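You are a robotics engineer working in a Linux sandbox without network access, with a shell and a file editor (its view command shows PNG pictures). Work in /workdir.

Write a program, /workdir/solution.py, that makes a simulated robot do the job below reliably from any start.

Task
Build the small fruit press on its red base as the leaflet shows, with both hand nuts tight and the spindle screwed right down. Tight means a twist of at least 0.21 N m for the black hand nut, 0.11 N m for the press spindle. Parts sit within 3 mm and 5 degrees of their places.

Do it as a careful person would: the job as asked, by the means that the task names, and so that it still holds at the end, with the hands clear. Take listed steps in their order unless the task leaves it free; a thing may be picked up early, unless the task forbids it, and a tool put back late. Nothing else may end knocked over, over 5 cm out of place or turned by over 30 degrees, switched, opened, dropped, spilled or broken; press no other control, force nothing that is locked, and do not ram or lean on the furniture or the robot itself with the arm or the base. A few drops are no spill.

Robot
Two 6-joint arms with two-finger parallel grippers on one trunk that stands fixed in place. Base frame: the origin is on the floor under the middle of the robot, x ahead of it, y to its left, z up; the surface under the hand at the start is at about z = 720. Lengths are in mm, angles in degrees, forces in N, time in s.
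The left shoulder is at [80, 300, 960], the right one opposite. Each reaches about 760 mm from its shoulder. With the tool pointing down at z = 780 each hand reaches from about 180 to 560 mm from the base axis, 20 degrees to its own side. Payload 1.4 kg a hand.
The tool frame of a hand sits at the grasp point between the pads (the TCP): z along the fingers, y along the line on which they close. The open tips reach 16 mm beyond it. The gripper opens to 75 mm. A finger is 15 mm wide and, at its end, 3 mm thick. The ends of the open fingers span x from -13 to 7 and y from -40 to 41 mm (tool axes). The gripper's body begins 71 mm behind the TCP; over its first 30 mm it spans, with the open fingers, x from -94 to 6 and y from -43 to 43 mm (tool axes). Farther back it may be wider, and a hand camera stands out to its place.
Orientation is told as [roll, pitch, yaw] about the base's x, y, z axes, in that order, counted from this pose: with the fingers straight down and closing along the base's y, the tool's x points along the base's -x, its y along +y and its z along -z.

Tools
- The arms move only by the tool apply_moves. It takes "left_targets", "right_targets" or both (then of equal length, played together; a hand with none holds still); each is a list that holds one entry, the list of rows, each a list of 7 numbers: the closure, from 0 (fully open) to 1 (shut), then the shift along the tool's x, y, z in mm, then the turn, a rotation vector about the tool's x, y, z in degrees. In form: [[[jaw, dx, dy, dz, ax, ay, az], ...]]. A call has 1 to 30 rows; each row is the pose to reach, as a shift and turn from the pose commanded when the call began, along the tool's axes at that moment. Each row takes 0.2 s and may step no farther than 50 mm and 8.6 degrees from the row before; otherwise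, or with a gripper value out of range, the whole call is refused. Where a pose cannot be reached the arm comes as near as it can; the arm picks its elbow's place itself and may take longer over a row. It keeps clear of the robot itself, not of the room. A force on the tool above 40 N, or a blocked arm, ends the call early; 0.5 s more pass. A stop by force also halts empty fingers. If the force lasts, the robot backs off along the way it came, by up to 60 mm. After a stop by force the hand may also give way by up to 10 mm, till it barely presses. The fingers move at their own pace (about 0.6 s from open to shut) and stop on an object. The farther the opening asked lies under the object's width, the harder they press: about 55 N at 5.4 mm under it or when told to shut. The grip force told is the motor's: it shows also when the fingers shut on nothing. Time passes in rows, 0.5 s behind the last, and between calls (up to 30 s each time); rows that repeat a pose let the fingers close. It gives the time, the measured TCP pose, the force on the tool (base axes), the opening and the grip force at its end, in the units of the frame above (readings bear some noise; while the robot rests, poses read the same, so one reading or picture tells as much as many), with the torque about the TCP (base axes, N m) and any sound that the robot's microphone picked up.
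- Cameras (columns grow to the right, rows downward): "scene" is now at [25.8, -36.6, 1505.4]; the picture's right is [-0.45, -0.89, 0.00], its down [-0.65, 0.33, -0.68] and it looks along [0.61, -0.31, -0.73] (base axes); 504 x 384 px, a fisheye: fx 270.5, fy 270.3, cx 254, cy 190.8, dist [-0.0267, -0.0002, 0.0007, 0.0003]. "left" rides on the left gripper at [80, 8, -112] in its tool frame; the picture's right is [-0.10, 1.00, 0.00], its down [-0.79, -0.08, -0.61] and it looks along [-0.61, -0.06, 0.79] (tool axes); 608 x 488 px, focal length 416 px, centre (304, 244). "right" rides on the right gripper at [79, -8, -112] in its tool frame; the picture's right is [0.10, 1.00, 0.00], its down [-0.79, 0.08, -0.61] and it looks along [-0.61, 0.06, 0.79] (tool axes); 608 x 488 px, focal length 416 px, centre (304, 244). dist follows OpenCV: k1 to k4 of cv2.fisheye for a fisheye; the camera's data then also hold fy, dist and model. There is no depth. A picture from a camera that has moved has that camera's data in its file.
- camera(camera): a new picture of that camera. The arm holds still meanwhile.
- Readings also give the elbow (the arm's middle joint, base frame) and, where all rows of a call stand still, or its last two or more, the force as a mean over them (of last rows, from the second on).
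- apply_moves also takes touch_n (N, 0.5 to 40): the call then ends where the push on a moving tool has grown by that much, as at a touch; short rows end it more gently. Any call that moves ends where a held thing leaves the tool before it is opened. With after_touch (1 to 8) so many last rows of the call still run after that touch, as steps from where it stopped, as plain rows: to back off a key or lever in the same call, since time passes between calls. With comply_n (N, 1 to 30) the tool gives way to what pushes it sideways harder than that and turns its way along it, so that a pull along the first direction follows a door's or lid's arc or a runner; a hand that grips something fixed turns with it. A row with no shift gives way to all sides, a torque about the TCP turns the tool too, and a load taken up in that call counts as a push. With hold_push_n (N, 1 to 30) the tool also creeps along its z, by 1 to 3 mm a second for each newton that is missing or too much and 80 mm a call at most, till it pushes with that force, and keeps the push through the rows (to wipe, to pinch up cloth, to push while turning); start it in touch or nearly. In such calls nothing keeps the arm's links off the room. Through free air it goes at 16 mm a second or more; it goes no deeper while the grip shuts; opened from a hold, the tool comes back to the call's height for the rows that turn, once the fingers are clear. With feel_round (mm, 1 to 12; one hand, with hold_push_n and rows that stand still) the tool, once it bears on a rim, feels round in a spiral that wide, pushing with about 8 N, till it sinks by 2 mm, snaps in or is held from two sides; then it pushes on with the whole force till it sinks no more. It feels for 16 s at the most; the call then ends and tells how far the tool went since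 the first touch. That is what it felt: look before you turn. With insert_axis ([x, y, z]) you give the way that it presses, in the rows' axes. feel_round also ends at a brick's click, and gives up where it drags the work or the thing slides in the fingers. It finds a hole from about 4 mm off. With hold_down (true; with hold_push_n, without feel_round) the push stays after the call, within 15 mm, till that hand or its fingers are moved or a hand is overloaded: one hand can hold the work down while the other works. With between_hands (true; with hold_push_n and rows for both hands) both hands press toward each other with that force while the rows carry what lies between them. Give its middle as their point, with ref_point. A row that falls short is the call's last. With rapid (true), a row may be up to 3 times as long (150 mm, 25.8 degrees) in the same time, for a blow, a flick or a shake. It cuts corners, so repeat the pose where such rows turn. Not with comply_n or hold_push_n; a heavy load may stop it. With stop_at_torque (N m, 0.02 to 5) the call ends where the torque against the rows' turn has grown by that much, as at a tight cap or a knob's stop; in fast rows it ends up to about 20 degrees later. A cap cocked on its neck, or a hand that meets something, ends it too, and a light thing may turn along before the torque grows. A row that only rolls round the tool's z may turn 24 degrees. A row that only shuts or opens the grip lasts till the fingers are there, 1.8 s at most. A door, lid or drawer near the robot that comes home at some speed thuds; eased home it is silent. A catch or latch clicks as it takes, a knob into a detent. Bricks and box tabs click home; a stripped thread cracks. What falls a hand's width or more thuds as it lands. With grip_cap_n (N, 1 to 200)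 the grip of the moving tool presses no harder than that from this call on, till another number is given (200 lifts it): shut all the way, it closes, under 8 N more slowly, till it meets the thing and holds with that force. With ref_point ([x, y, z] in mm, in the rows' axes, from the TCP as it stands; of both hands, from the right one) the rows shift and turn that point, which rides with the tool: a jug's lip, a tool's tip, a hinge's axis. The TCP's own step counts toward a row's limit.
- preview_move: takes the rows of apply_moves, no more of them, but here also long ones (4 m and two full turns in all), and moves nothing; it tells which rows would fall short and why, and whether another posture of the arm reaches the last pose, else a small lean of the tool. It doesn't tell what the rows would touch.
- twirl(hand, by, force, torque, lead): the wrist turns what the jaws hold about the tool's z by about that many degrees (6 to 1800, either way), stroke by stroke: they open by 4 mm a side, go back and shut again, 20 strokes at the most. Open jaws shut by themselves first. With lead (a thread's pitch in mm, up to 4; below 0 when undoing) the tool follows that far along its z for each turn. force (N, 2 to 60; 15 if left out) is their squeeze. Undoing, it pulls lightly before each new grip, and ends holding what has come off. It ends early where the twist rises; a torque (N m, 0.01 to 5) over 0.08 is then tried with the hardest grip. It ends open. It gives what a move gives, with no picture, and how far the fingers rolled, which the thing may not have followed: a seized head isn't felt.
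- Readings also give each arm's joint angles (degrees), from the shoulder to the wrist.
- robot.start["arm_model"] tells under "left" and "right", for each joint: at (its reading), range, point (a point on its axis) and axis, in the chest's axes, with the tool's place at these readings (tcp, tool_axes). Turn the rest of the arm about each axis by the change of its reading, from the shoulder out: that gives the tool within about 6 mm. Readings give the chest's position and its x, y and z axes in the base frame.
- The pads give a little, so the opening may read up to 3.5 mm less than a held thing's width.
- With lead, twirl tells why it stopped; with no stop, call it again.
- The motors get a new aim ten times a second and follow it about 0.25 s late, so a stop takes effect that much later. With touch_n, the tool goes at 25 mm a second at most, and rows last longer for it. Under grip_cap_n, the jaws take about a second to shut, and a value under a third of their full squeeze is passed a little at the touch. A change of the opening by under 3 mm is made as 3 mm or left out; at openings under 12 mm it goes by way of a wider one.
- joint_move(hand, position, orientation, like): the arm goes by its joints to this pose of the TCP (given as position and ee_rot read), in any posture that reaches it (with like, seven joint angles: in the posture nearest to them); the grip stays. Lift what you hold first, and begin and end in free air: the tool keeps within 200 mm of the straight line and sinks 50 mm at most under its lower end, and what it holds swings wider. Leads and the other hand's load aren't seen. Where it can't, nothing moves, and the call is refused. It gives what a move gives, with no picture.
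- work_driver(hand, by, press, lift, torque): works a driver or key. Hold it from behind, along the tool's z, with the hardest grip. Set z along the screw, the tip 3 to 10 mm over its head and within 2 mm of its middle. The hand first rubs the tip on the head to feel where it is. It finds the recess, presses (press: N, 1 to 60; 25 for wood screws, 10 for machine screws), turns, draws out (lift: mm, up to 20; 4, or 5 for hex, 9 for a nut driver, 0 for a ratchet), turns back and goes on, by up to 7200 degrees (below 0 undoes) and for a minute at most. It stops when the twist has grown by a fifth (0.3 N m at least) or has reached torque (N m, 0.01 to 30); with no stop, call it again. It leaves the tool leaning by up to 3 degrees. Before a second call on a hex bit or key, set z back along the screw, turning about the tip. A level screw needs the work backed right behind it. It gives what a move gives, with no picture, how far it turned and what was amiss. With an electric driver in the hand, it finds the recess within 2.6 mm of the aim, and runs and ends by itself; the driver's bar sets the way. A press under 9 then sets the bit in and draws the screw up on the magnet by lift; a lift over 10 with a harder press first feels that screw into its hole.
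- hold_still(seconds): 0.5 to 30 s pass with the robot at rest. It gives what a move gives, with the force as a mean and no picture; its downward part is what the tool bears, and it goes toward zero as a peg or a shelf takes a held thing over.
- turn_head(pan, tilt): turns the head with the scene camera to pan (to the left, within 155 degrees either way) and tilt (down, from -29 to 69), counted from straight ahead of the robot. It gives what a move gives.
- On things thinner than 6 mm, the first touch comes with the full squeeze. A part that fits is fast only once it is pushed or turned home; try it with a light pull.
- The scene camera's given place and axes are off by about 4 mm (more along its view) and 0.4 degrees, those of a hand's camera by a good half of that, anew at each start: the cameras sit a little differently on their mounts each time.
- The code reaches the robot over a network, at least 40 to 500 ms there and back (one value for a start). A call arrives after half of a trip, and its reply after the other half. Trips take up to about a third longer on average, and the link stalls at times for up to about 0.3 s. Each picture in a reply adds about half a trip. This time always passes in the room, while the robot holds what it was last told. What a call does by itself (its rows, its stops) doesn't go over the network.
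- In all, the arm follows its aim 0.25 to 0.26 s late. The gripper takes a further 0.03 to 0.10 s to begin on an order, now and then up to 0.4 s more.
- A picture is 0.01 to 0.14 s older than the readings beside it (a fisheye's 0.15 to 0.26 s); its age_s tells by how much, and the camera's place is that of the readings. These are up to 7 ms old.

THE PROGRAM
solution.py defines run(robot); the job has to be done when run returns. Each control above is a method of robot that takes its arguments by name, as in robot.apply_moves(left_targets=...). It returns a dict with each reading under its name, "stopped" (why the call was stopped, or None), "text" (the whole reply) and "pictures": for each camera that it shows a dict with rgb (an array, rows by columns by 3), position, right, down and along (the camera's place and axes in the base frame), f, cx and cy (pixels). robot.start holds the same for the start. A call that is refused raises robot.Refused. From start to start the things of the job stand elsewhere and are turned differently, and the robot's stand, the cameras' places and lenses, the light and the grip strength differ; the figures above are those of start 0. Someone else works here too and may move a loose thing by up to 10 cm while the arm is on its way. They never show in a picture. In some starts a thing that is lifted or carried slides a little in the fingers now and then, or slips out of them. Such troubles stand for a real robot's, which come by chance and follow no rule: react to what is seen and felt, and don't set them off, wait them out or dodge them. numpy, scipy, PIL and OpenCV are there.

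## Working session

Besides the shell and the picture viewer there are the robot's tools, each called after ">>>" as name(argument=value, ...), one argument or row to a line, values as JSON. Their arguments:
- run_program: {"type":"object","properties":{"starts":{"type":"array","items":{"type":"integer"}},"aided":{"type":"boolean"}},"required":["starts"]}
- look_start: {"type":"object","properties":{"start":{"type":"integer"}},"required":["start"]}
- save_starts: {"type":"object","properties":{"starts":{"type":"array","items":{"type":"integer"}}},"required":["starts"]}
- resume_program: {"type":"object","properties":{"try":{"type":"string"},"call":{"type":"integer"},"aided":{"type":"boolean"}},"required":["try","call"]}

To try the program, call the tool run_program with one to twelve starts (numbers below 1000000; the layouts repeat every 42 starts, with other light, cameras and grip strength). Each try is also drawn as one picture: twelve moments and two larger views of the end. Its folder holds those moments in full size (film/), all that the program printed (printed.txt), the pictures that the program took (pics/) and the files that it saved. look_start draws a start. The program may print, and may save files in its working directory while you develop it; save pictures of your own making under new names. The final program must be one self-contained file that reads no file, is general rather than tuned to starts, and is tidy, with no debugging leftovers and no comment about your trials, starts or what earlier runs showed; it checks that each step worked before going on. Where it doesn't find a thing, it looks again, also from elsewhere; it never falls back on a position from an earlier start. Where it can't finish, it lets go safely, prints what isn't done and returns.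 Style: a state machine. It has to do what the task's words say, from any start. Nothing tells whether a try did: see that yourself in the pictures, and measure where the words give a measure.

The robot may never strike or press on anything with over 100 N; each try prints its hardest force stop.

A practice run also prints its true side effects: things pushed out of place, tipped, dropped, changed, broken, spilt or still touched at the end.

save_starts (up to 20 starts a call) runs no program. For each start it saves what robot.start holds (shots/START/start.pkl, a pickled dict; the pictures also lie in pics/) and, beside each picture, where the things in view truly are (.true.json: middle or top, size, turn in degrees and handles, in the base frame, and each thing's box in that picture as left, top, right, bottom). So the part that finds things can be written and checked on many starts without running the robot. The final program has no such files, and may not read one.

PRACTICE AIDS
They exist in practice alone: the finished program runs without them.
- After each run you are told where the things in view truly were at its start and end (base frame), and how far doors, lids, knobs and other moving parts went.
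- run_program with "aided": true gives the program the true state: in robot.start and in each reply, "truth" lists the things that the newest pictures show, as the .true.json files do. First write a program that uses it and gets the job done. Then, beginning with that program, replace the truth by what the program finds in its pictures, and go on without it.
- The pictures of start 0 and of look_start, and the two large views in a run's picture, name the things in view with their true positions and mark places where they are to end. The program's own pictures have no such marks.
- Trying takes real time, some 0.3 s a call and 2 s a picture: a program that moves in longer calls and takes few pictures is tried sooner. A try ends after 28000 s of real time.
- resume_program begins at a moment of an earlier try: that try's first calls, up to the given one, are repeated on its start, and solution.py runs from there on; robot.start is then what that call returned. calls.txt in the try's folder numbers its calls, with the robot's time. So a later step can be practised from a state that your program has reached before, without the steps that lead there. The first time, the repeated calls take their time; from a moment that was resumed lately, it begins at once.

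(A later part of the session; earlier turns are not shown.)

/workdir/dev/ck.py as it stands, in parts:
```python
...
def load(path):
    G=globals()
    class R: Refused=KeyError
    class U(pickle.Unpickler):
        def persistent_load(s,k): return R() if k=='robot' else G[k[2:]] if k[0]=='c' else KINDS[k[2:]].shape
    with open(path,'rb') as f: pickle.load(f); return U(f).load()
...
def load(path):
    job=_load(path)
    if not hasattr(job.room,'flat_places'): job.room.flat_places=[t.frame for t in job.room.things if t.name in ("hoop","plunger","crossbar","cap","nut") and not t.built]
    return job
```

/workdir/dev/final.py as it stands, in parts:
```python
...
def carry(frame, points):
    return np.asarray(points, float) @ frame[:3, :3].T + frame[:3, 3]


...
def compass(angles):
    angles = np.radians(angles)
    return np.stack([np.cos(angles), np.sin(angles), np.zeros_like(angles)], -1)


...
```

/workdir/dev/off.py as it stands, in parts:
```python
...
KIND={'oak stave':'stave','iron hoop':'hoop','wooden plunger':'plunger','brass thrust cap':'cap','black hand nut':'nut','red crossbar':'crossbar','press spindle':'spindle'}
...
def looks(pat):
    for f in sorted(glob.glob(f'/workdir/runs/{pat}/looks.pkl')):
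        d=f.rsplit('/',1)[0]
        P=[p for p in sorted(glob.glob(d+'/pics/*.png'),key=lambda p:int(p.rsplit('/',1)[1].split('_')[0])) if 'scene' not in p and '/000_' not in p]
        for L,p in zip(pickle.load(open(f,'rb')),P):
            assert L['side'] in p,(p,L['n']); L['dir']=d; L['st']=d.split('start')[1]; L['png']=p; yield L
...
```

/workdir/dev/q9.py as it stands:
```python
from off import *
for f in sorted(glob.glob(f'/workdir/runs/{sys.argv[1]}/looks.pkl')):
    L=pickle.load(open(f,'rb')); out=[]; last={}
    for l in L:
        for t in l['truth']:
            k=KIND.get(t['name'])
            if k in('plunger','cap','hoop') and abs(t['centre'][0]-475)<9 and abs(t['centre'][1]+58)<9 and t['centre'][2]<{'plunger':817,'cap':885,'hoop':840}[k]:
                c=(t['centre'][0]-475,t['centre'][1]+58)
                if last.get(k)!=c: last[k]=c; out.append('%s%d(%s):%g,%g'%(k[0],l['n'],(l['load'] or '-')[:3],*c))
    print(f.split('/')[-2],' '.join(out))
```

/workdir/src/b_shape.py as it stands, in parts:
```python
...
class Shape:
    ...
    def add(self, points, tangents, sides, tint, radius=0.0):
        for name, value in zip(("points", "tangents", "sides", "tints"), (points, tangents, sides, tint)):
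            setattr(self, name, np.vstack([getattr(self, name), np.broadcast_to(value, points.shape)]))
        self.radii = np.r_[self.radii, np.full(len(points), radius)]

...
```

>>> run_program(
  starts=[42,43,44,45,46,47,48,49],
  aided=true,
)

```text
start 42: the program ran to its end; ended at 1680 s after 879 calls; force stops 0; side effects: none; picture: runs/038_start42/film.png
truly, at the start (base frame, mm): brass thrust cap middle [391.0, 213.0, 733.0], turned -81.0 degrees; oak stave middle [388.0, 108.0, 778.0], turned 3.0 degrees; oak stave middle [431.0, 110.0, 778.0], turned 3.0 degrees; iron hoop middle [404.0, -368.0, 730.0], turned -100.0 degrees; oak stave middle [474.0, 112.0, 778.0], turned 3.0 degrees; oak stave middle [517.0, 114.0, 778.0], turned 3.0 degrees; wooden plunger middle [575.0, -355.0, 789.0], turned -92.0 degrees; oak stave middle [383.0, -233.0, 778.0], turned 1.0 degrees; oak stave middle [426.0, -232.0, 778.0], turned 1.0 degrees; oak stave middle [560.0, 116.0, 778.0], turned 3.0 degrees; oak stave middle [469.0, -231.0, 778.0], turned 1.0 degrees; oak stave middle [512.0, -230.0, 778.0], turned 1.0 degrees; oak stave middle [340.0, -234.0, 778.0], turned 1.0 degrees; red crossbar middle [316.0, -37.0, 729.0], turned -95.0 degrees; black hand nut middle [452.0, 211.0, 736.0], turned -81.0 degrees; black hand nut middle [505.0, 244.0, 736.0], turned -81.0 degrees
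truly, at the end (base frame, mm): oak stave middle [423.0, -21.0, 796.0], turned -37.0 degrees; oak stave middle [526.0, -21.0, 796.0], turned 36.0 degrees; iron hoop middle [474.0, -59.0, 838.0], turned -61.0 degrees; oak stave middle [423.0, -96.0, 796.0], turned 36.0 degrees; wooden plunger middle [476.0, -56.0, 815.0], turned -65.0 degrees; oak stave middle [527.0, -95.0, 796.0], turned -36.0 degrees; oak stave middle [411.0, -58.0, 796.0], turned 0.0 degrees; oak stave middle [494.0, -119.0, 796.0], turned -72.0 degrees; red crossbar middle [474.0, -59.0, 904.0], turned -90.0 degrees; black hand nut middle [475.0, -163.0, 923.0], turned -88.0 degrees; black hand nut middle [475.0, 47.0, 923.0], turned -105.0 degrees; press spindle middle [474.0, -59.0, 928.0], turned -81.0 degrees; stem thermometer middle [398.0, -614.0, 762.0], turned -90.0 degrees; yellow heater middle [388.0, -532.0, 742.0], turned -90.0 degrees; incubator parts board middle [388.0, -602.0, 743.0], turned -90.0 degrees; blue filler stopper middle [356.0, -682.0, 736.0], turned -90.0 degrees
The press is built.
left 0 troubles 0

start 43: the program ran to its end; ended at 1463 s after 765 calls; force stops 0; side effects: none; picture: runs/038_start43/film.png
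truly, at the start (base frame, mm): brass thrust cap middle [329.0, 237.0, 733.0], turned -96.0 degrees; oak stave middle [425.0, 122.0, 778.0], turned 1.0 degrees; oak stave middle [468.0, 122.0, 778.0], turned 1.0 degrees; iron hoop middle [391.0, -374.0, 730.0], turned -76.0 degrees; oak stave middle [511.0, 123.0, 778.0], turned 1.0 degrees; oak stave middle [554.0, 123.0, 778.0], turned 1.0 degrees; wooden plunger middle [551.0, -329.0, 789.0], turned -90.0 degrees; oak stave middle [432.0, -236.0, 778.0], turned 0.0 degrees; oak stave middle [475.0, -236.0, 778.0], turned 0.0 degrees; oak stave middle [597.0, 123.0, 778.0], turned 1.0 degrees; oak stave middle [518.0, -236.0, 778.0], turned 0.0 degrees; oak stave middle [561.0, -236.0, 778.0], turned 0.0 degrees; oak stave middle [389.0, -236.0, 778.0], turned 0.0 degrees; red crossbar middle [327.0, -67.0, 729.0], turned -89.0 degrees; black hand nut middle [387.0, 219.0, 736.0], turned -96.0 degrees; black hand nut middle [447.0, 237.0, 736.0], turned -96.0 degrees
truly, at the end (base frame, mm): brass thrust cap middle [329.0, 237.0, 733.0], turned -96.0 degrees; oak stave middle [526.0, -96.0, 796.0], turned -36.0 degrees; oak stave middle [424.0, -95.0, 796.0], turned 36.0 degrees; iron hoop middle [387.0, -395.0, 730.0], turned -39.0 degrees; oak stave middle [424.0, -23.0, 797.0], turned -36.0 degrees; oak stave middle [442.0, 3.0, 810.0], turned 106.0 degrees; wooden plunger middle [551.0, -329.0, 789.0], turned -90.0 degrees; oak stave middle [527.0, -21.0, 796.0], turned 36.0 degrees; oak stave middle [456.0, -118.0, 796.0], turned 72.0 degrees; oak stave middle [412.0, -58.0, 796.0], turned 0.0 degrees; oak stave middle [538.0, -58.0, 796.0], turned 0.0 degrees; oak stave middle [495.0, 3.0, 796.0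], turned 72.0 degrees; oak stave middle [495.0, -119.0, 796.0], turned -72.0 degrees; red crossbar middle [327.0, -67.0, 729.0], turned -89.0 degrees; black hand nut middle [387.0, 219.0, 736.0], turned -96.0 degrees; black hand nut middle [447.0, 237.0, 736.0], turned -96.0 degrees
Not done: hoop, plunger, cap, crossbar, nut, nut, spindle
Last troubles: something lies in the way of the hoop; the right arm was stopped: stopped in row 15 (right hand): the held thing left the tool; the commanded pose is now the measured one; the hoop has slid in the fingers
left 7 troubles 8

start 44: the program ran to its end; ended at 1985 s after 1011 calls; force stops 0; side effects: none; picture: runs/038_start44/film.png
truly, at the start (base frame, mm): brass thrust cap middle [461.0, 218.0, 733.0], turned -83.0 degrees; oak stave middle [389.0, 120.0, 778.0], turned 0.0 degrees; oak stave middle [432.0, 120.0, 778.0], turned 0.0 degrees; iron hoop middle [375.0, -367.0, 730.0], turned -87.0 degrees; oak stave middle [475.0, 120.0, 778.0], turned 0.0 degrees; oak stave middle [518.0, 120.0, 778.0], turned 0.0 degrees; wooden plunger middle [547.0, -363.0, 789.0], turned -60.0 degrees; oak stave middle [438.0, -239.0, 778.0], turned 4.0 degrees; oak stave middle [480.0, -236.0, 778.0], turned 4.0 degrees; oak stave middle [561.0, 120.0, 778.0], turned 0.0 degrees; oak stave middle [523.0, -233.0, 778.0], turned 4.0 degrees; oak stave middle [566.0, -230.0, 778.0], turned 4.0 degrees; oak stave middle [395.0, -242.0, 778.0], turned 4.0 degrees; red crossbar middle [313.0, -45.0, 729.0], turned -95.0 degrees; black hand nut middle [522.0, 214.0, 736.0], turned -83.0 degrees; black hand nut middle [576.0, 245.0, 736.0], turned -83.0 degrees
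truly, at the end (base frame, mm): oak stave middle [527.0, -21.0, 796.0], turned 36.0 degrees; iron hoop middle [476.0, -58.0, 838.0], turned -55.0 degrees; oak stave middle [423.0, -96.0, 796.0], turned 36.0 degrees; oak stave middle [423.0, -20.0, 796.0], turned -36.0 degrees; wooden plunger middle [474.0, -58.0, 815.0], turned -18.0 degrees; oak stave middle [527.0, -96.0, 796.0], turned -36.0 degrees; oak stave middle [411.0, -58.0, 796.0], turned 0.0 degrees; oak stave middle [495.0, -118.0, 796.0], turned -72.0 degrees; red crossbar middle [474.0, -59.0, 904.0], turned -90.0 degrees; black hand nut middle [475.0, -163.0, 923.0], turned -146.0 degrees; black hand nut middle [475.0, 47.0, 923.0], turned -123.0 degrees; press spindle middle [474.0, -59.0, 928.0], turned -90.0 degrees; stem thermometer middle [398.0, -614.0, 762.0], turned -90.0 degrees; yellow heater middle [388.0, -532.0, 742.0], turned -90.0 degrees; incubator parts board middle [388.0, -602.0, 743.0], turned -90.0 degrees; blue filler stopper middle [356.0, -682.0, 736.0], turned -90.0 degrees
The press is built.
left 0 troubles 1

start 45: the program ran to its end; ended at 2236 s after 1057 calls; force stops 0; side effects: none; picture: runs/038_start45/film.png
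truly, at the start (base frame, mm): brass thrust cap middle [393.0, 238.0, 733.0], turned -95.0 degrees; oak stave middle [374.0, 132.0, 778.0], turned -6.0 degrees; oak stave middle [417.0, 128.0, 778.0], turned -6.0 degrees; iron hoop middle [362.0, -383.0, 730.0], turned -94.0 degrees; oak stave middle [460.0, 123.0, 778.0], turned -6.0 degrees; oak stave middle [503.0, 119.0, 778.0], turned -6.0 degrees; wooden plunger middle [601.0, -371.0, 789.0], turned -116.0 degrees; oak stave middle [502.0, -238.0, 778.0], turned 8.0 degrees; oak stave middle [544.0, -232.0, 778.0], turned 8.0 degrees; oak stave middle [545.0, 114.0, 778.0], turned -6.0 degrees; oak stave middle [587.0, -226.0, 778.0], turned 8.0 degrees; oak stave middle [629.0, -220.0, 778.0], turned 8.0 degrees; oak stave middle [459.0, -244.0, 778.0], turned 8.0 degrees; red crossbar middle [304.0, -59.0, 729.0], turned -93.0 degrees; black hand nut middle [452.0, 221.0, 736.0], turned -95.0 degrees; black hand nut middle [511.0, 241.0, 736.0], turned -95.0 degrees
truly, at the end (base frame, mm): oak stave middle [527.0, -96.0, 796.0], turned -36.0 degrees; iron hoop middle [476.0, -57.0, 838.0], turned -46.0 degrees; oak stave middle [423.0, -96.0, 796.0], turned 36.0 degrees; oak stave middle [423.0, -21.0, 796.0], turned -36.0 degrees; wooden plunger middle [475.0, -58.0, 815.0], turned -75.0 degrees; oak stave middle [412.0, -58.0, 796.0], turned 0.0 degrees; oak stave middle [527.0, -21.0, 796.0], turned 36.0 degrees; oak stave middle [495.0, -119.0, 796.0], turned 108.0 degrees; red crossbar middle [475.0, -59.0, 904.0], turned -90.0 degrees; black hand nut middle [475.0, -163.0, 923.0], turned -161.0 degrees; black hand nut middle [475.0, 47.0, 923.0], turned -137.0 degrees; press spindle middle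 [475.0, -59.0, 928.0], turned -94.0 degrees; stem thermometer middle [398.0, -614.0, 762.0], turned -90.0 degrees; yellow heater middle [388.0, -532.0, 742.0], turned -90.0 degrees; incubator parts board middle [388.0, -602.0, 743.0], turned -90.0 degrees; blue filler stopper middle [356.0, -682.0, 736.0], turned -90.0 degrees
The press is built.
left 0 troubles 4

start 46: the program ran to its end; ended at 2106 s after 1141 calls; force stops 0; side effects: none; picture: runs/038_start46/film.png
truly, at the start (base frame, mm): brass thrust cap middle [366.0, 210.0, 733.0], turned -91.0 degrees; oak stave middle [417.0, 110.0, 778.0], turned 0.0 degrees; oak stave middle [460.0, 110.0, 778.0], turned 0.0 degrees; iron hoop middle [402.0, -366.0, 730.0], turned -87.0 degrees; oak stave middle [503.0, 110.0, 778.0], turned 0.0 degrees; oak stave middle [546.0, 111.0, 778.0], turned 0.0 degrees; wooden plunger middle [574.0, -331.0, 789.0], turned -78.0 degrees; oak stave middle [440.0, -226.0, 778.0], turned 0.0 degrees; oak stave middle [483.0, -226.0, 778.0], turned 0.0 degrees; oak stave middle [589.0, 111.0, 778.0], turned 0.0 degrees; oak stave middle [526.0, -226.0, 778.0], turned 0.0 degrees; oak stave middle [569.0, -225.0, 778.0], turned 0.0 degrees; oak stave middle [397.0, -226.0, 778.0], turned 0.0 degrees; red crossbar middle [306.0, -11.0, 729.0], turned -87.0 degrees; black hand nut middle [426.0, 197.0, 736.0], turned -91.0 degrees; black hand nut middle [484.0, 220.0, 736.0], turned -91.0 degrees
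truly, at the end (base frame, mm): oak stave middle [526.0, -21.0, 796.0], turned 36.0 degrees; oak stave middle [423.0, -96.0, 796.0], turned 36.0 degrees; iron hoop middle [473.0, -60.0, 838.0], turned -56.0 degrees; oak stave middle [349.0, -74.0, 735.0], turned -5.0 degrees; wooden plunger middle [473.0, -59.0, 815.0], turned -36.0 degrees; oak stave middle [495.0, -119.0, 796.0], turned 109.0 degrees; oak stave middle [411.0, -58.0, 796.0], turned 0.0 degrees; oak stave middle [527.0, -96.0, 796.0], turned -36.0 degrees; red crossbar middle [474.0, -59.0, 904.0], turned -90.0 degrees; black hand nut middle [475.0, 47.0, 923.0], turned -94.0 degrees; black hand nut middle [475.0, -163.0, 923.0], turned -128.0 degrees; press spindle middle [474.0, -59.0, 928.0], turned -83.0 degrees; stem thermometer middle [398.0, -614.0, 762.0], turned -90.0 degrees; yellow heater middle [388.0, -532.0, 742.0], turned -90.0 degrees; incubator parts board middle [388.0, -602.0, 743.0], turned -90.0 degrees; blue filler stopper middle [356.0, -682.0, 736.0], turned -90.0 degrees
The press is built.
left 0 troubles 2

start 47: the program ran to its end; ended at 1233 s after 538 calls; force stops 0; side effects: none; picture: runs/038_start47/film.png
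truly, at the start (base frame, mm): brass thrust cap middle [367.0, 209.0, 733.0], turned -87.0 degrees; oak stave middle [369.0, 112.0, 778.0], turned 3.0 degrees; oak stave middle [412.0, 114.0, 778.0], turned 3.0 degrees; iron hoop middle [379.0, -373.0, 730.0], turned -88.0 degrees; oak stave middle [455.0, 116.0, 778.0], turned 3.0 degrees; oak stave middle [498.0, 119.0, 778.0], turned 3.0 degrees; wooden plunger middle [590.0, -357.0, 789.0], turned -102.0 degrees; oak stave middle [450.0, -231.0, 778.0], turned 3.0 degrees; oak stave middle [493.0, -229.0, 778.0], turned 3.0 degrees; oak stave middle [540.0, 121.0, 778.0], turned 3.0 degrees; oak stave middle [536.0, -226.0, 778.0], turned 3.0 degrees; oak stave middle [579.0, -224.0, 778.0], turned 3.0 degrees; oak stave middle [407.0, -234.0, 778.0], turned 3.0 degrees; red crossbar middle [316.0, -67.0, 729.0], turned -98.0 degrees; black hand nut middle [427.0, 201.0, 736.0], turned -87.0 degrees; black hand nut middle [484.0, 228.0, 736.0], turned -87.0 degrees
truly, at the end (base frame, mm): brass thrust cap middle [367.0, 209.0, 733.0], turned -87.0 degrees; oak stave middle [411.0, -58.0, 796.0], turned 0.0 degrees; oak stave middle [527.0, -21.0, 796.0], turned 36.0 degrees; iron hoop middle [379.0, -373.0, 730.0], turned -88.0 degrees; oak stave middle [455.0, 2.0, 796.0], turned 108.0 degrees; oak stave middle [423.0, -20.0, 796.0], turned -36.0 degrees; wooden plunger middle [590.0, -357.0, 789.0], turned -102.0 degrees; oak stave middle [539.0, -58.0, 796.0], turned 0.0 degrees; oak stave middle [455.0, -119.0, 796.0], turned 72.0 degrees; oak stave middle [431.0, -52.0, 796.0], turned 9.0 degrees; oak stave middle [527.0, -95.0, 796.0], turned -36.0 degrees; oak stave middle [495.0, 2.0, 796.0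], turned 72.0 degrees; oak stave middle [494.0, -119.0, 796.0], turned -72.0 degrees; red crossbar middle [316.0, -67.0, 729.0], turned -98.0 degrees; black hand nut middle [427.0, 201.0, 736.0], turned -87.0 degrees; black hand nut middle [484.0, 228.0, 736.0], turned -87.0 degrees
Not done: stave, hoop, plunger, cap, crossbar, nut, nut, spindle
Last troubles: the stave is not where it was; the stave is out of reach; no stave is in sight
left 8 troubles 5

start 48: the program ran to its end; ended at 1670 s after 870 calls; force stops 0; side effects: none; picture: runs/038_start48/film.png
truly, at the start (base frame, mm): brass thrust cap middle [387.0, 215.0, 733.0], turned -81.0 degrees; oak stave middle [412.0, 120.0, 778.0], turned -1.0 degrees; oak stave middle [455.0, 119.0, 778.0], turned -1.0 degrees; iron hoop middle [354.0, -385.0, 730.0], turned -90.0 degrees; oak stave middle [498.0, 119.0, 778.0], turned -1.0 degrees; oak stave middle [541.0, 118.0, 778.0], turned -1.0 degrees; wooden plunger middle [578.0, -359.0, 789.0], turned -92.0 degrees; oak stave middle [453.0, -236.0, 778.0], turned -6.0 degrees; oak stave middle [496.0, -240.0, 778.0], turned -6.0 degrees; oak stave middle [584.0, 118.0, 778.0], turned -1.0 degrees; oak stave middle [538.0, -244.0, 778.0], turned -6.0 degrees; oak stave middle [581.0, -248.0, 778.0], turned -6.0 degrees; oak stave middle [410.0, -232.0, 778.0], turned -6.0 degrees; red crossbar middle [318.0, -43.0, 729.0], turned -89.0 degrees; black hand nut middle [449.0, 212.0, 736.0], turned -81.0 degrees; black hand nut middle [502.0, 245.0, 736.0], turned -81.0 degrees
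truly, at the end (base frame, mm): oak stave middle [527.0, -96.0, 796.0], turned -36.0 degrees; oak stave middle [423.0, -95.0, 796.0], turned 36.0 degrees; iron hoop middle [475.0, -59.0, 838.0], turned -45.0 degrees; oak stave middle [423.0, -21.0, 796.0], turned -36.0 degrees; wooden plunger middle [475.0, -57.0, 815.0], turned -50.0 degrees; oak stave middle [411.0, -58.0, 796.0], turned 0.0 degrees; oak stave middle [494.0, -118.0, 796.0], turned -72.0 degrees; oak stave middle [526.0, -21.0, 796.0], turned 36.0 degrees; red crossbar middle [474.0, -59.0, 904.0], turned -90.0 degrees; black hand nut middle [475.0, -163.0, 923.0], turned -103.0 degrees; black hand nut middle [475.0, 47.0, 923.0], turned -83.0 degrees; press spindle middle [474.0, -59.0, 928.0], turned -98.0 degrees; stem thermometer middle [398.0, -614.0, 762.0], turned -90.0 degrees; yellow heater middle [388.0, -532.0, 742.0], turned -90.0 degrees; incubator parts board middle [388.0, -602.0, 743.0], turned -90.0 degrees; blue filler stopper middle [356.0, -682.0, 736.0], turned -90.0 degrees
The press is built.
left 0 troubles 0

start 49: the program ran to its end; ended at 1849 s after 969 calls; force stops 0; side effects: none; picture: runs/038_start49/film.png
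truly, at the start (base frame, mm): brass thrust cap middle [334.0, 250.0, 733.0], turned -100.0 degrees; oak stave middle [359.0, 121.0, 778.0], turned 1.0 degrees; oak stave middle [402.0, 122.0, 778.0], turned 1.0 degrees; iron hoop middle [408.0, -373.0, 730.0], turned -88.0 degrees; oak stave middle [445.0, 123.0, 778.0], turned 1.0 degrees; oak stave middle [488.0, 123.0, 778.0], turned 1.0 degrees; oak stave middle [386.0, -243.0, 778.0], turned -4.0 degrees; oak stave middle [429.0, -246.0, 778.0], turned -4.0 degrees; oak stave middle [531.0, 124.0, 778.0], turned 1.0 degrees; oak stave middle [472.0, -248.0, 778.0], turned -4.0 degrees; oak stave middle [515.0, -251.0, 778.0], turned -4.0 degrees; oak stave middle [343.0, -240.0, 778.0], turned -4.0 degrees; red crossbar middle [329.0, -54.0, 729.0], turned -89.0 degrees; black hand nut middle [391.0, 227.0, 736.0], turned -100.0 degrees; black hand nut middle [452.0, 240.0, 736.0], turned -100.0 degrees; press spindle middle [520.0, 216.0, 763.0], turned -100.0 degrees
truly, at the end (base frame, mm): oak stave middle [424.0, -21.0, 796.0], turned -36.0 degrees; oak stave middle [527.0, -96.0, 796.0], turned -36.0 degrees; iron hoop middle [475.0, -58.0, 838.0], turned -45.0 degrees; oak stave middle [423.0, -96.0, 796.0], turned 36.0 degrees; wooden plunger middle [473.0, -60.0, 815.0], turned -22.0 degrees; oak stave middle [527.0, -21.0, 796.0], turned 36.0 degrees; oak stave middle [411.0, -58.0, 796.0], turned 0.0 degrees; oak stave middle [495.0, -119.0, 796.0], turned -72.0 degrees; red crossbar middle [474.0, -59.0, 904.0], turned -90.0 degrees; black hand nut middle [475.0, -163.0, 923.0], turned -114.0 degrees; black hand nut middle [475.0, 47.0, 923.0], turned -138.0 degrees; press spindle middle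 [474.0, -59.0, 928.0], turned -139.0 degrees; stem thermometer middle [398.0, -614.0, 762.0], turned -90.0 degrees; yellow heater middle [388.0, -532.0, 742.0], turned -90.0 degrees; incubator parts board middle [388.0, -602.0, 743.0], turned -90.0 degrees; blue filler stopper middle [356.0, -682.0, 736.0], turned -90.0 degrees
The press is built.
left 0 troubles 0
```

```bash
cd /workdir; cat dev/sum.py | head -30; python3 dev/sum.py 038 | cut -c1-600; cd dev; python3 q9.py '038*' | cut -c1-260
```

```text
import sys,re,glob
for run in sys.argv[1:]:
  for f in sorted(glob.glob(f'/workdir/runs/{run}*/log.txt'),key=lambda s:(len(s),s)):
    out=[];cur=None
    for l in open(f):
        w=l.split()
        if len(w)<2: continue
        if w[1]=='MOVE':
            cur=dict(n=w[2][:3] if w[2]!='stave' else ('W' if '31' in w[5] else 'T'),a=w[3][0],t=w[6].strip(')')+'R'*('False' in l),k=0,x='');out.append(cur)
        elif cur is None: continue
        elif w[1] in('rock','peck','landed'): cur['k']+=1
        elif w[1]=='SLID': cur['x']+='s'
        elif w[1]=='TROUBLE': cur['x']+='D' if ('left the tool' in l or 'has lost' in l) else '!'
        elif w[1]=='REGRIP': cur['x']+='r'
    print(f.split('/')[-2],' '.join(f"{c['n']}{c['a']}{c['t']}:{c['k']}{c['x'][:6]}" for c in out[:26]))
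038_start42 Wr30:1 Wr30:1 Wr40:1 Wr5:1 Wl25:2 Wr30:1 Wr30:1 Tr10:1 Tr25:1 Tl30:1 hoor15:1 plur20:1 capl30:1 cror25:2 nutl25:1 nutr40:1 spil45:1
038_start43 Wr30:1 Wr35:1 Tl45:1 Wr10:1 Wl30:1 Wr30:1 Wr30:1s Tr10:1 Wl20:1 Tl25:1 hoor15:2!r hoor15:4!r hoor15:1!rs hoor15:1!r hoor15:5!r hoor15:0D hoor15:4s!s
038_start44 Wr30:1 Wr30:1 Wr40:1 Wr5:1 Wl30:1 Wr30:1 Wr30:1ss Tr10:1 Wl20:1 Tl30:1 hoor15:2 plur20:1 capl30:0D capl270R:1s cror25:1 nutl25:1 nutl5:0 nutr15:1 spil45:9s
038_start45 Wr30:2 Wr35:1 Tr40:1 Wr10:4 Wl25:1 Wr30:1 Wr30:1 Tr10:1 Wl20:1 Tl30:1 hoor15:0D hoor15:0D hoor15:1 plur25:1 capl30:0D capl210R:1! cror30:1s nutl25:1 nutl0:0 nutr20:2s spil45:1
038_start46 Wr30:1 Wr30:1 Tl40:1s Wr5:1 Wl35:1s Wr30:1 Wr30:1 Tr10:1 Wl25:8s Tl30:1s hoor15:3ssrs hoor15:2 plur20:1 capr30:1 cror25:2 nutl30:3s nutl5:0s nutr30:1 spil45:3ss
038_start47 Wr30:1 Wr30:1 Wr40:1 Wr5:1s Wl30:0sr Wr25:1 Wr30:1 Wr30:1 Tr10:1 Tr25:0! Tr135R:0! Wl20:1 Tl30:0! Tl50:0!
038_start48 Wr30:1 Wr35:1 Wl10:1 Wr5:1 Wl25:1 Wr30:1 Wr30:1 Tr10:1 Wl20:1 Tl25:1 hoor15:2 plur20:1 capl30:1 cror30:1 nutl20:1 nutr45:1 spil40:1
038_start49 Wr30:1 Wr35:1 Wr40:1s Wr5:1 Wl30:1 Wr30:1 Wr30:1ss Tr10:1 Tr25:1 Tl30:1 hoor15:1 plur25:1 capr35:1s cror35:1 nutl30:3 nutr40:4ss spil45:9s
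038_start42 h398(-):-1,-1 p422(plu):0,-1 p427(plu):2,1 p432(-):2,2 c457(cap):0,3 p457(cap):-1,3 c463(-):1,1 p463(-):1,2
038_start43 h398(-):2,0
038_start44 h404(-):1,0 p429(plu):1,0 p435(-):0,0 c516(cap):-1,-1 p516(cap):-1,0 c522(-):0,0
038_start45 h511(-):1,1 p537(plu):2,2 p544(-):2,0 c639(cap):1,-1 p639(cap):2,-1 c646(-):0,0 p646(-):0,0
038_start46 h495(-):-2,-1 h569(-):-2,-2 p638(plu):-1,-1 p643(-):-1,0 c665(cap):-2,-1 p665(cap):-3,-1 p671(-):-2,-1
038_start47 
038_start48 h412(-):0,-1 p435(plu):-1,0 p442(-):2,1 c466(cap):0,2 p466(cap):0,2 c471(cap):0,1 p471(cap):0,1
038_start49 h391(-):0,0 p425(plu):1,2 p431(-):1,1 p453(cap):-3,-2 c459(-):-1,-1 p459(-):-2,-2
```

```bash
cd /workdir/runs; f(){ awk -v n=$2 -v m=$3 '/ MOVE /{k++} k>=n&&k<=m' 038_start$1/log.txt | grep -v -e route -e CHECKPOINT -e exam| sed 's/  */ /g' | cut -c1-170; }; echo == 43; f 43 10 10; echo == 46; f 46 9 9 | grep -v -e creep -e start -e right | tail -42
```

```text
== 43
651 MOVE stave left 6.32 (12, 25) [464.71 126.12 728. ] 0.0 [421.7 -92.44 746. ] final
651 STATE fetch t 611.4 call 335
656 fit stave [ 0.44 -2.07 1.3 -0.03 0.04 0.12] [96] [0.96]
 -> f046
658 fit stave [ 0.18 0.14 -0.67 0.07 0.07 -0.07] [93] [0.93]
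 -> f047
659 grasp err [ 0.6 0.08 1.37 0.23 -0.25 0.06]
660 opening 11.1
663 STATE bring t 624.8 call 343
670 HELD [ 1.29 -1.47 -0.51] 0 est 0.22 op 11.1
673 load stave [-0.93 0.28 1.01 0.02 -0.24 0.07] [69] [0.91] op 11.1
 -> f048
673 base left [-0.18 -0.1 -1.01 -0.01 0.01 -0.09] [39] [0.91]
673 hover [ 0.82 0.54 124.38 0.02 -0.04 0.47]
681 HELD [ 0.66 -2.2 0.81] 1 est 0.71 op 11.1
682 load stave [-0.25 0.44 0.13 -0.03 -0.49 0.15] [44] [0.96] op 11.1
 -> f049
683 base left [ 0.11 0.23 0.49 -0.28 -0.21 0.17] [81] [0.93]
683 hover [-0.04 2.44 38.27 1.23 0.13 -0.21]
683 STATE fit t 636.6 call 349
686 start [ 1.02 -6.31 29.52 -5.03 -0.29 -0. ]
690 creep [ 1.46 -2.24 13.81] [-4.3 5.6 1.4]
691 creep [ 1.41 -2.09 13.03] [-7.2 9.5 0.9]
692 creep [ 1.38 -1.82 13.51] [-1.2 1.7 3.1]
694 righted [ 0.92 -1.47 4.12 -0.57 0.09 0.06]
696 creep [ 0.23 -3.26 -0.24] [ 1.7 -2.1 3.8]
697 creep [ 0.29 -3. -0.45] [ 0.6 -0.6 4.4]
698 creep [ 0.2 -2.94 -0.55] [-2.4 1.9 3.1]
698 rock 0 [ 0.2 -2.94 -0.55 -0.38 0.2 0.23] [-2.4 1.9 3.1]
698 STATE let_go t 651.4 call 359
702 STATE check t 655.7 call 362
703 base left [ 0.4 -0.91 -0.28 0.04 0.02 -0.09] [72] [0.91]
703 fit stave [-0.09 -0.32 -0.13 0.69 -0.31 -0.03] [65] [0.94]
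 -> f050
703 CHECK stave [-0.09 -0.32 -0.13 0.69 -0.31 -0.03] [65] [0.94]
703 STATE tick_off t 655.7 call 363
703 STATE choose t 655.7 call 363
== 46
 -> f044
657 SLID
657 base left [0.56 0.41 0.21 0.16 0.05 0.03] [150] [0.88]
657 hover [ 3.34 -0.25 35.05 0.16 -0.91 0.06]
657 STATE fit t 598.0 call 340
664 rock 0 [-0.62 8.18 20.44 -3.01 -0.03 0.17] [-1.4 -3.1 1.5]
670 HELD [-1.89 2.14 2.13] 2 est 1.34 op 29.8
671 load stave [ 0.55 0.12 -0.88 -0.12 -0.24 0. ] [67] [0.97] op 29.8
 -> f045
679 rock 1 [-2. -9.28 20.91 2.94 0.31 -0.34] [0.8 2.1 2. ]
684 HELD [-1.89 1.84 1.3 ] 1 est 0.99 op 29.8
685 load stave [ 0.11 0.95 -0.46 0.08 0.38 -0.03] [67] [0.97] op 29.8
 -> f046
698 rock 2 [ 2.32 6.66 19.9 -0.38 -0.31 -0.22] [-0.9 -0.5 4.1]
703 HELD [-1.87 0.87 1.71] 2 est 1.13 op 29.8
704 load stave [ 0.77 0.27 -1.43 -0.27 0.08 0.05] [65] [0.94] op 29.8
 -> f047
710 rock 3 [ -6.29 -10.53 19.53 2.57 0.5 -0.57] [0.5 0.8 1.8]
715 HELD [-1.22 0.55 1.96] 1 est 1.31 op 29.8
716 load stave [ 0.08 0.96 -0.6 0.07 0.6 -0.03] [67] [0.97] op 29.8
 -> f048
721 rock 4 [ 3.09 8.86 20.63 -2.88 -0.04 0.52] [-1.1 -1.7 5. ]
726 HELD [-2.07 1.33 1.43] 2 est 1.17 op 29.8
728 load stave [ 0.28 0.12 -0.93 -0.42 0.73 0.11] [65] [0.94] op 29.8
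 -> f049
737 rock 5 [ -6.93 -10.55 18.93 2.76 0.24 -0.51] [-0.1 1.1 1.7]
743 HELD [-1.08 0.96 1.26] 2 est 1.17 op 29.8
744 load stave [ 0.02 0.96 -0.75 -0. 0.76 0.02] [68] [0.99] op 29.8
 -> f050
761 rock 6 [ 2.95 6.87 20.02 -0.15 -0.41 -0.37] [ 0.5 -0.5 4.3]
767 HELD [-2.01 0.47 2.1 ] 2 est 0.96 op 29.8
770 load stave [ 0.21 0.14 -1.23 -0.38 0.78 0.1 ] [64] [0.93] op 29.8
 -> f051
794 rock 7 [-5.2 -1. -1.41 0.61 -0.45 -0.41] [ 1.4 -0.7 4.3]
794 STATE let_go t 702.0 call 423
798 STATE check t 706.2 call 426
799 base left [ 0.24 0.13 0.21 0.02 0.03 -0.03] [211] [0.86]
799 fit stave [ 0.64 0.09 -0.48 0.21 -0.21 0.6 ] [66] [0.93]
 -> f052
800 CHECK stave [ 0.64 0.09 -0.48 0.21 -0.21 0.6 ] [66] [0.93]
800 STATE tick_off t 706.2 call 427
800 STATE choose t 706.2 call 427
```

```bash
cd /workdir/dev; cat > q14.py <<'E'
# staves near the press that are not in a pocket, over time
from off import *
P=np.array([(475,-58,796)+64*compass(float(a)) for a in range(0,360,36)])
for f in sorted(glob.glob(f'/workdir/runs/{sys.argv[1]}/looks.pkl')):
    L=pickle.load(open(f,'rb')); out=[]; seen=set()
    for l in L:
        held=carry(l['tool']@l['as_taken'],50*Z) if l['load']=='stave' else np.zeros(3)
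        for t in l['truth']:
            c=np.array(t['centre'])
            if KIND.get(t['name'])=='stave' and np.linalg.norm(c[:2]-(475,-58))<150 and np.linalg.norm(P-c,axis=1).min()>2.4 and np.linalg.norm(c-held)>30 and tuple(c//3) not in seen:
                seen.add(tuple(c//3)); out.append('%d(f%d):%s t%d'%(l['n'],l['f'],c.astype(int).tolist(),t['tilt']))
    if out: print(f.split('/')[-2],' '.join(out))
E
python3 q14.py '03[4578]*' | cut -c1-400; cd ../runs;  f(){ awk -v n=$2 -v m=$3 '/ MOVE /{k++} k>=n&&k<=m' 038_start$1/log.txt | grep -v -e route -e CHECKPOINT -e exam| sed 's/  */ /g' | cut -c1-170; }; echo == 43; f 43 3 3; grep -h "CHECK stave" 038_start4[36]/log.txt
```

```text
034_start37 324(f37):[368, -41, 972] t23 324(f37):[366, -21, 983] t23 393(f47):[465, -66, 762] t90 568(f57):[476, -61, 761] t90
038_start43 410(f60):[421, -21, 797] t3 410(f60):[450, -2, 815] t9 481(f68):[443, 6, 812] t20 525(f74):[442, 4, 811] t20 565(f80):[439, 5, 810] t23 629(f86):[424, -23, 797] t3
038_start46 349(f45):[456, 5, 797] t3 508(f67):[422, -13, 910] t5 513(f68):[440, -5, 899] t19 519(f69):[352, -76, 740] t87 522(f70):[349, -74, 735] t90
038_start47 226(f28):[430, -58, 868] t3 239(f29):[431, -52, 796] t0
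== 43
300 MOVE stave left 2.2 (12, 45) [550.7 127.36 728. ] 0.0 [453.19 6.21 746. ] final
300 STATE fetch t 256.6 call 128
313 fit stave [-0.35 -5.72 1.04 -0.05 0.03 -0.18] [81] [1.]
 -> f011
316 fit stave [ 0.42 -1.02 -0.2 0.03 0.02 -0.67] [79] [0.88]
 -> f012
318 grasp err [-0.57 -0.46 0.31 0.07 -0.15 -0.09]
319 opening 11.2
321 STATE bring t 284.8 call 139
331 HELD [ 6.85 1.81 -0.71] 0 est 0.23 op 11.1
334 load stave [ 0.34 0.68 2.93 0.29 -1.77 0.16] [56] [0.97] op 11.1
 -> f013
334 base left [-0.25 -0.14 0.25 0.05 -0.01 0.1 ] [38] [0.78]
334 hover [ 0.72 3.31 94.25 1.89 0.16 -0.55]
339 HELD [4.12 0.83 1.34] 2 est 0.15 op 11.1
340 load stave [-0.62 0.61 2.6 0.16 0.61 0.25] [54] [0.93] op 11.1
 -> f014
340 base left [ 0.43 0.38 -0.49 0.05 -0.06 -0.14] [127] [0.89]
340 hover [ 0.76 -2.63 39.83 -2.55 -0.09 0.14]
340 STATE fit t 298.9 call 145
342 start [-0.37 -5.59 30.65 -4.78 0.05 -0.01]
345 creep [-0.92 -5.42 13.64] [-3.9 1.3 -0.2]
346 creep [-1.03 -5.37 11.83] [-4.2 0.5 1.8]
347 creep [-1.16 -5.34 11.64] [-4.9 0.4 3.1]
349 righted [-1.49 -3.64 2.4 -0.52 0.06 0.22]
350 creep [-1.2 -4.63 -1.01] [-1.2 -0.1 2. ]
351 creep [-0.55 -5.56 -1.12] [ 0.7 -0.8 4.3]
352 creep [-0.51 -5.09 -1.11] [ 0.1 -2.4 6. ]
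352 rock 0 [-0.51 -5.09 -1.11 -0.33 0.09 -0.38] [ 0.1 -2.4 6. ]
352 STATE let_go t 312.5 call 154
355 STATE check t 317.0 call 157
355 base left [ 0.01 -0.46 0.11 -0.08 0.22 0.11] [182] [0.81]
355 fit stave [-0.16 -0.97 -0.48 0.53 0.16 -0.24] [75] [0.94]
 -> f015
356 CHECK stave [-0.16 -0.97 -0.48 0.53 0.16 -0.24] [75] [0.94]
356 STATE tick_off t 317.0 call 158
356 STATE choose t 317.0 call 158
252 CHECK stave [ 0.3  -0.21 -1.7   0.02  0.9  -0.29] [66] [0.94]
298 CHECK stave [ 0.15 -0.3  -1.57 -0.02  1.24  0.36] [65] [0.94]
356 CHECK stave [-0.16 -0.97 -0.48  0.53  0.16 -0.24] [75] [0.94]
398 CHECK stave [-0.37  0.12 -0.98  0.08  0.46 -0.23] [64] [0.9]
448 CHECK stave [ 1.02  0.2  -1.52  0.09  0.48  0.04] [70] [0.99]
492 CHECK stave [-0.   -0.19 -0.99 -0.04  0.49 -0.01] [67] [0.97]
535 CHECK stave [-0.27 -0.73 -1.02 -0.28  0.46 -0.56] [61] [0.9]
595 CHECK stave [-0.08 -0.16 -1.03 -0.23  0.08 -0.02] [78] [0.94]
651 CHECK stave [-0.36 -0.19 -1.2   0.12  0.29 -0.14] [70] [0.97]
703 CHECK stave [-0.09 -0.32 -0.13  0.69 -0.31 -0.03] [65] [0.94]
256 CHECK stave [-0.2  -0.29 -1.52 -0.05  0.77 -0.08] [67] [0.96]
300 CHECK stave [ 0.53  0.37 -1.41  0.09  0.54  0.09] [66] [0.94]
352 CHECK stave [-0.62 -1.02 -0.61  0.01  0.42  0.09] [73] [0.85]
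399 CHECK stave [ 0.13  0.27 -1.87  0.22  0.43 -0.18] [62] [0.91]
455 CHECK stave [ 0.4   0.44 -1.2   0.21  0.42  0.77] [60] [1.]
503 CHECK stave [ 0.01 -0.17 -1.38 -0.09  0.97  0.04] [70] [1.]
551 CHECK stave [-0.86 -0.08 -0.26  0.46 -0.78 -1.08] [57] [0.8]
617 CHECK stave [ 0.11 -0.31 -0.62  0.06 -0.06 -0.45] [70] [0.85]
800 CHECK stave [ 0.64  0.09 -0.48  0.21 -0.21  0.6 ] [66] [0.93]
863 CHECK stave [-0.24 -0.35 -0.23  0.35 -0.04  0.1 ] [67] [0.99]
```

```bash
cd /workdir/runs;  f(){ awk -v n=$2 -v m=$3 '/ MOVE /{k++} k>=n&&k<=m' 038_start$1/log.txt | grep -v -e route -e CHECKPOINT -e exam -e "^ *->" -e " base " | sed 's/  */ /g' | cut -c1-130; }; echo == 43; f 43 11 11 | head -40; echo == 46; f 46 11 11 | head -60
```

```text
== 43
706 MOVE hoop right 6.69 (16, 15) [ 390.37 -370.72 719.84] 0.0 [473.29 -54.56 828.7 ] final
706 STATE fetch t 655.7 call 363
717 fit hoop [ 1.42 0.04 -0.23 -0.07 -0.17 -0. ] [100] [0.91]
720 fit hoop [ 0.4 0.05 0.01 -0.02 -0.03 -0. ] [72] [0.89]
724 grasp err [-0.31 0.38 0.38 -0.13 -0.14 -0.21]
725 opening 15.3
728 STATE bring t 678.7 call 376
739 HELD [0.03 3.34 1.46] 2 est 1.74 op 15.3
748 load hoop [-1.99 0.2 -0.21 0.29 0.47 -0.07] [60] [0.92] op 15.3
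748 hover [ 4.08 10.54 110.9 1.38 0.92 0.39]
761 HELD [-0.99 1.21 -0.09] 1 est 0.59 op 15.3
768 load hoop [-1.9 0.21 -0.37 0.21 0.45 -0.06] [59] [0.91] op 15.3
768 hover [ 2.21 2.57 30.91 0.43 -0.51 0.06]
768 STATE fit t 695.6 call 384
777 peck [0. 0.] [-1.66 1.54 8.54 0.53 0.68 -0.08] [ 2.4 1.5 -0.4]
779 creep [-2.17 0.41 6.26] [-0.8 -0.9 1. ]
781 creep [-1.81 0.36 5.98] [ 0.2 -0.8 1.1]
783 creep [-1.7 0.38 5.61] [-0.7 -0.7 1.6]
785 HELD [ 0.05 -1.25 0.73] 0 est 0.39 op 15.3
802 load hoop [-1.71 0.19 -0.42 0.24 0.76 -0.05] [51] [0.91] op 15.3
802 centre [ 1.3 -0.36 8.66 -0.08 -0.06 -0.15]
818 centre [ 0.47 -0.28 8.88 -0.04 -0.17 -0.07]
820 centre [ 0.42 -0.67 7.42 -0.14 -0.36 -0.01]
820 STATE let_go t 719.5 call 394
825 STATE check t 724.0 call 397
826 fit hoop [ 2.22 -0.97 -1.09 0.04 0.14 0. ] [67] [0.89]
826 CHECK hoop [ 2.22 -0.97 -1.09 0.04 0.14 0. ] [67] [0.89]
831 fit hoop [ 2.03 -0.97 -1.08 -0.06 -0.14 -0. ] [104] [0.91]
831 CHECK hoop [ 2.03 -0.97 -1.08 -0.06 -0.14 -0. ] [104] [0.91]
831 STATE fetch t 726.4 call 400
835 fit hoop [-0.11 0.03 -0.45 -0.1 0.22 -0. ] [55] [0.9]
838 fit hoop [-0.39 -0.39 -0.01 -0. 0.07 -0. ] [42] [0.82]
840 grasp err [ 1.12 0.25 0.28 0. 0.01 -0.17]
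842 opening 16.0
848 STATE bring t 739.4 call 408
851 HELD [-0.67 1.38 -1.97] 2 est 1.05 op 14.7
855 load hoop [ 0.51 0.19 0.34 -1.09 -0.8 0.01] [61] [0.94] op 14.7
855 hover [ -0.15 6.79 113.14 2.08 -0.22 0.7 ]
867 HELD [0.16 0.61 0.34] 1 est 0.35 op 14.7
877 load hoop [ 0.42 0.25 0.43 -1.02 -0.83 0. ] [59] [0.91] op 14.7
== 46
865 MOVE hoop right 7.11 (16, 15) [ 398.45 -362.29 720.43] 0.0 [471.58 -54.25 828.7 ] final
865 STATE fetch t 750.0 call 454
876 fit hoop [ 0.07 0.02 -2.2 -0.07 0.11 -0. ] [102] [0.91]
879 fit hoop [ 1.74 -0.1 0.9 -0.1 -0.2 0. ] [80] [0.9]
881 grasp err [ 1.25 0.92 1.17 0.18 -0.04 -0.03]
883 opening 15.7
885 STATE bring t 770.3 call 465
900 HELD [0.34 1.05 0.58] 2 est 1.26 op 15.7
907 load hoop [-1.32 0.14 -0.52 0.03 -0.34 -0.04] [60] [0.92] op 15.7
907 hover [ -0.96 5.71 115.35 1.27 0.05 0.07]
917 HELD [ 0.62 -2.24 -0.95] 1 est 0.89 op 15.7
944 load hoop [-1.24 0.15 -0.66 0.04 -0.31 -0.04] [58] [0.89] op 15.7
944 hover [-3.82 -1.61 22.93 0.24 1.01 -0.2 ]
944 STATE fit t 785.6 call 471
955 peck [0. 0.] [-0.07 2.12 14.13 0.46 -0.01 0.04] [2.2 0.6 1.7]
957 creep [ 0.69 2.7 14.56] [3.4 3.8 1.9]
959 creep [ 0.71 3.04 14.36] [-1.3 -1.4 0.4]
966 peck [0. 0.] [-1.19 1.49 13.57 0.54 0.19 -0.12] [-1.6 -0.3 0.7]
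967 creep [-0.29 1.97 14.06] [ 0.5 -1.2 2.1]
969 creep [-0.06 2.09 14.25] [1.1 0.4 1.4]
974 peck [-1.2 -1.2] [-2.46 -0.42 9.58 0.44 0.48 -0.23] [3.6 1.8 0.3]
976 creep [-0.63 0.87 8.87] [2.9 1.4 2.1]
977 creep [-0.82 0.85 8.7 ] [0.5 0.3 1.3]
979 HELD [0.21 0.19 0.85] 0 est 0.2 op 15.7
990 load hoop [-1.12 0.16 -0.91 0.02 -0.16 -0.03] [48] [0.89] op 15.7
990 centre [-0.99 0.63 10.79 0. 0.1 0.11]
1000 centre [ 0.83 0.38 9.95 0. -0.08 0.07]
1001 centre [-0.34 0.3 10.59 -0. 0.02 0.07]
1001 STATE let_go t 827.8 call 491
1005 STATE check t 832.1 call 494
1006 fit hoop [-2.1 0.78 -1.07 0.07 -0.16 0. ] [71] [0.9]
1006 CHECK hoop [-2.1 0.78 -1.07 0.07 -0.16 0. ] [71] [0.9]
1009 fit hoop [-2.17 0.79 -0.93 0.02 -0.26 0. ] [100] [0.89]
1009 CHECK hoop [-2.17 0.79 -0.93 0.02 -0.26 0. ] [100] [0.89]
1009 STATE fetch t 834.2 call 497
1012 fit hoop [-0.8 0.59 -0.09 -0.02 -0.02 0. ] [76] [0.86]
1014 fit hoop [ 0.42 -0.58 -0.69 -0. 0.14 -0. ] [44] [0.81]
1016 grasp err [-1.47 0.29 -0.76 0.02 -0.14 0.03]
1018 opening 16.3
1023 STATE bring t 847.6 call 506
1025 HELD [0.97 2. 0.44] 2 est 1.14 op 16.0
1029 load hoop [-1.79 0.1 -0.73 -0.82 -0.2 -0.05] [61] [0.91] op 16.0
1029 hover [ -2.03 3.86 117.3 1.63 0.68 0.46]
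1041 HELD [-1.78 -4.02 10.16] 19 est 11.95 op 16.0
1061 load hoop [ 0.16 -0.18 -2.08 6.43 -7.64 0.12] [27] [0.5] op 16.0
1061 SLID
1061 hover [ 36.5 0.36 93.16 -6.19 -19.35 -2.69]
1081 HELD [-1.33 -0.08 -1.12] 39 est 0.4 op 16.0
1107 load hoop [ 3.15 0.4 4.69 -3.29 -17.39 -0.05] [10] [0.28] op 16.0
1107 SLID
1107 hover [ -4.88 2.37 37.14 3.84 -16.89 -1.39]
1107 STATE regrip t 874.5 call 519
1107 REGRIP
1134 HELD [5.16 0.76 1.13] 26 est 2.62 op 16.0
1147 load hoop [-2.76 0.29 3.49 -0.53 18.34 -0.07] [29] [0.48] op 16.0
1147 SLID
1147 hover [-15.09 -4.68 29.85 -0.6 20.67 0.6 ]
1160 creep [-7.28 4.07 0.49] [-1.4 -0.1 0.7]
1161 creep [-8.6 4.08 -6.29] [-0.6 -0.5 0.5]
1164 STATE choose t 910.6 call 530
```

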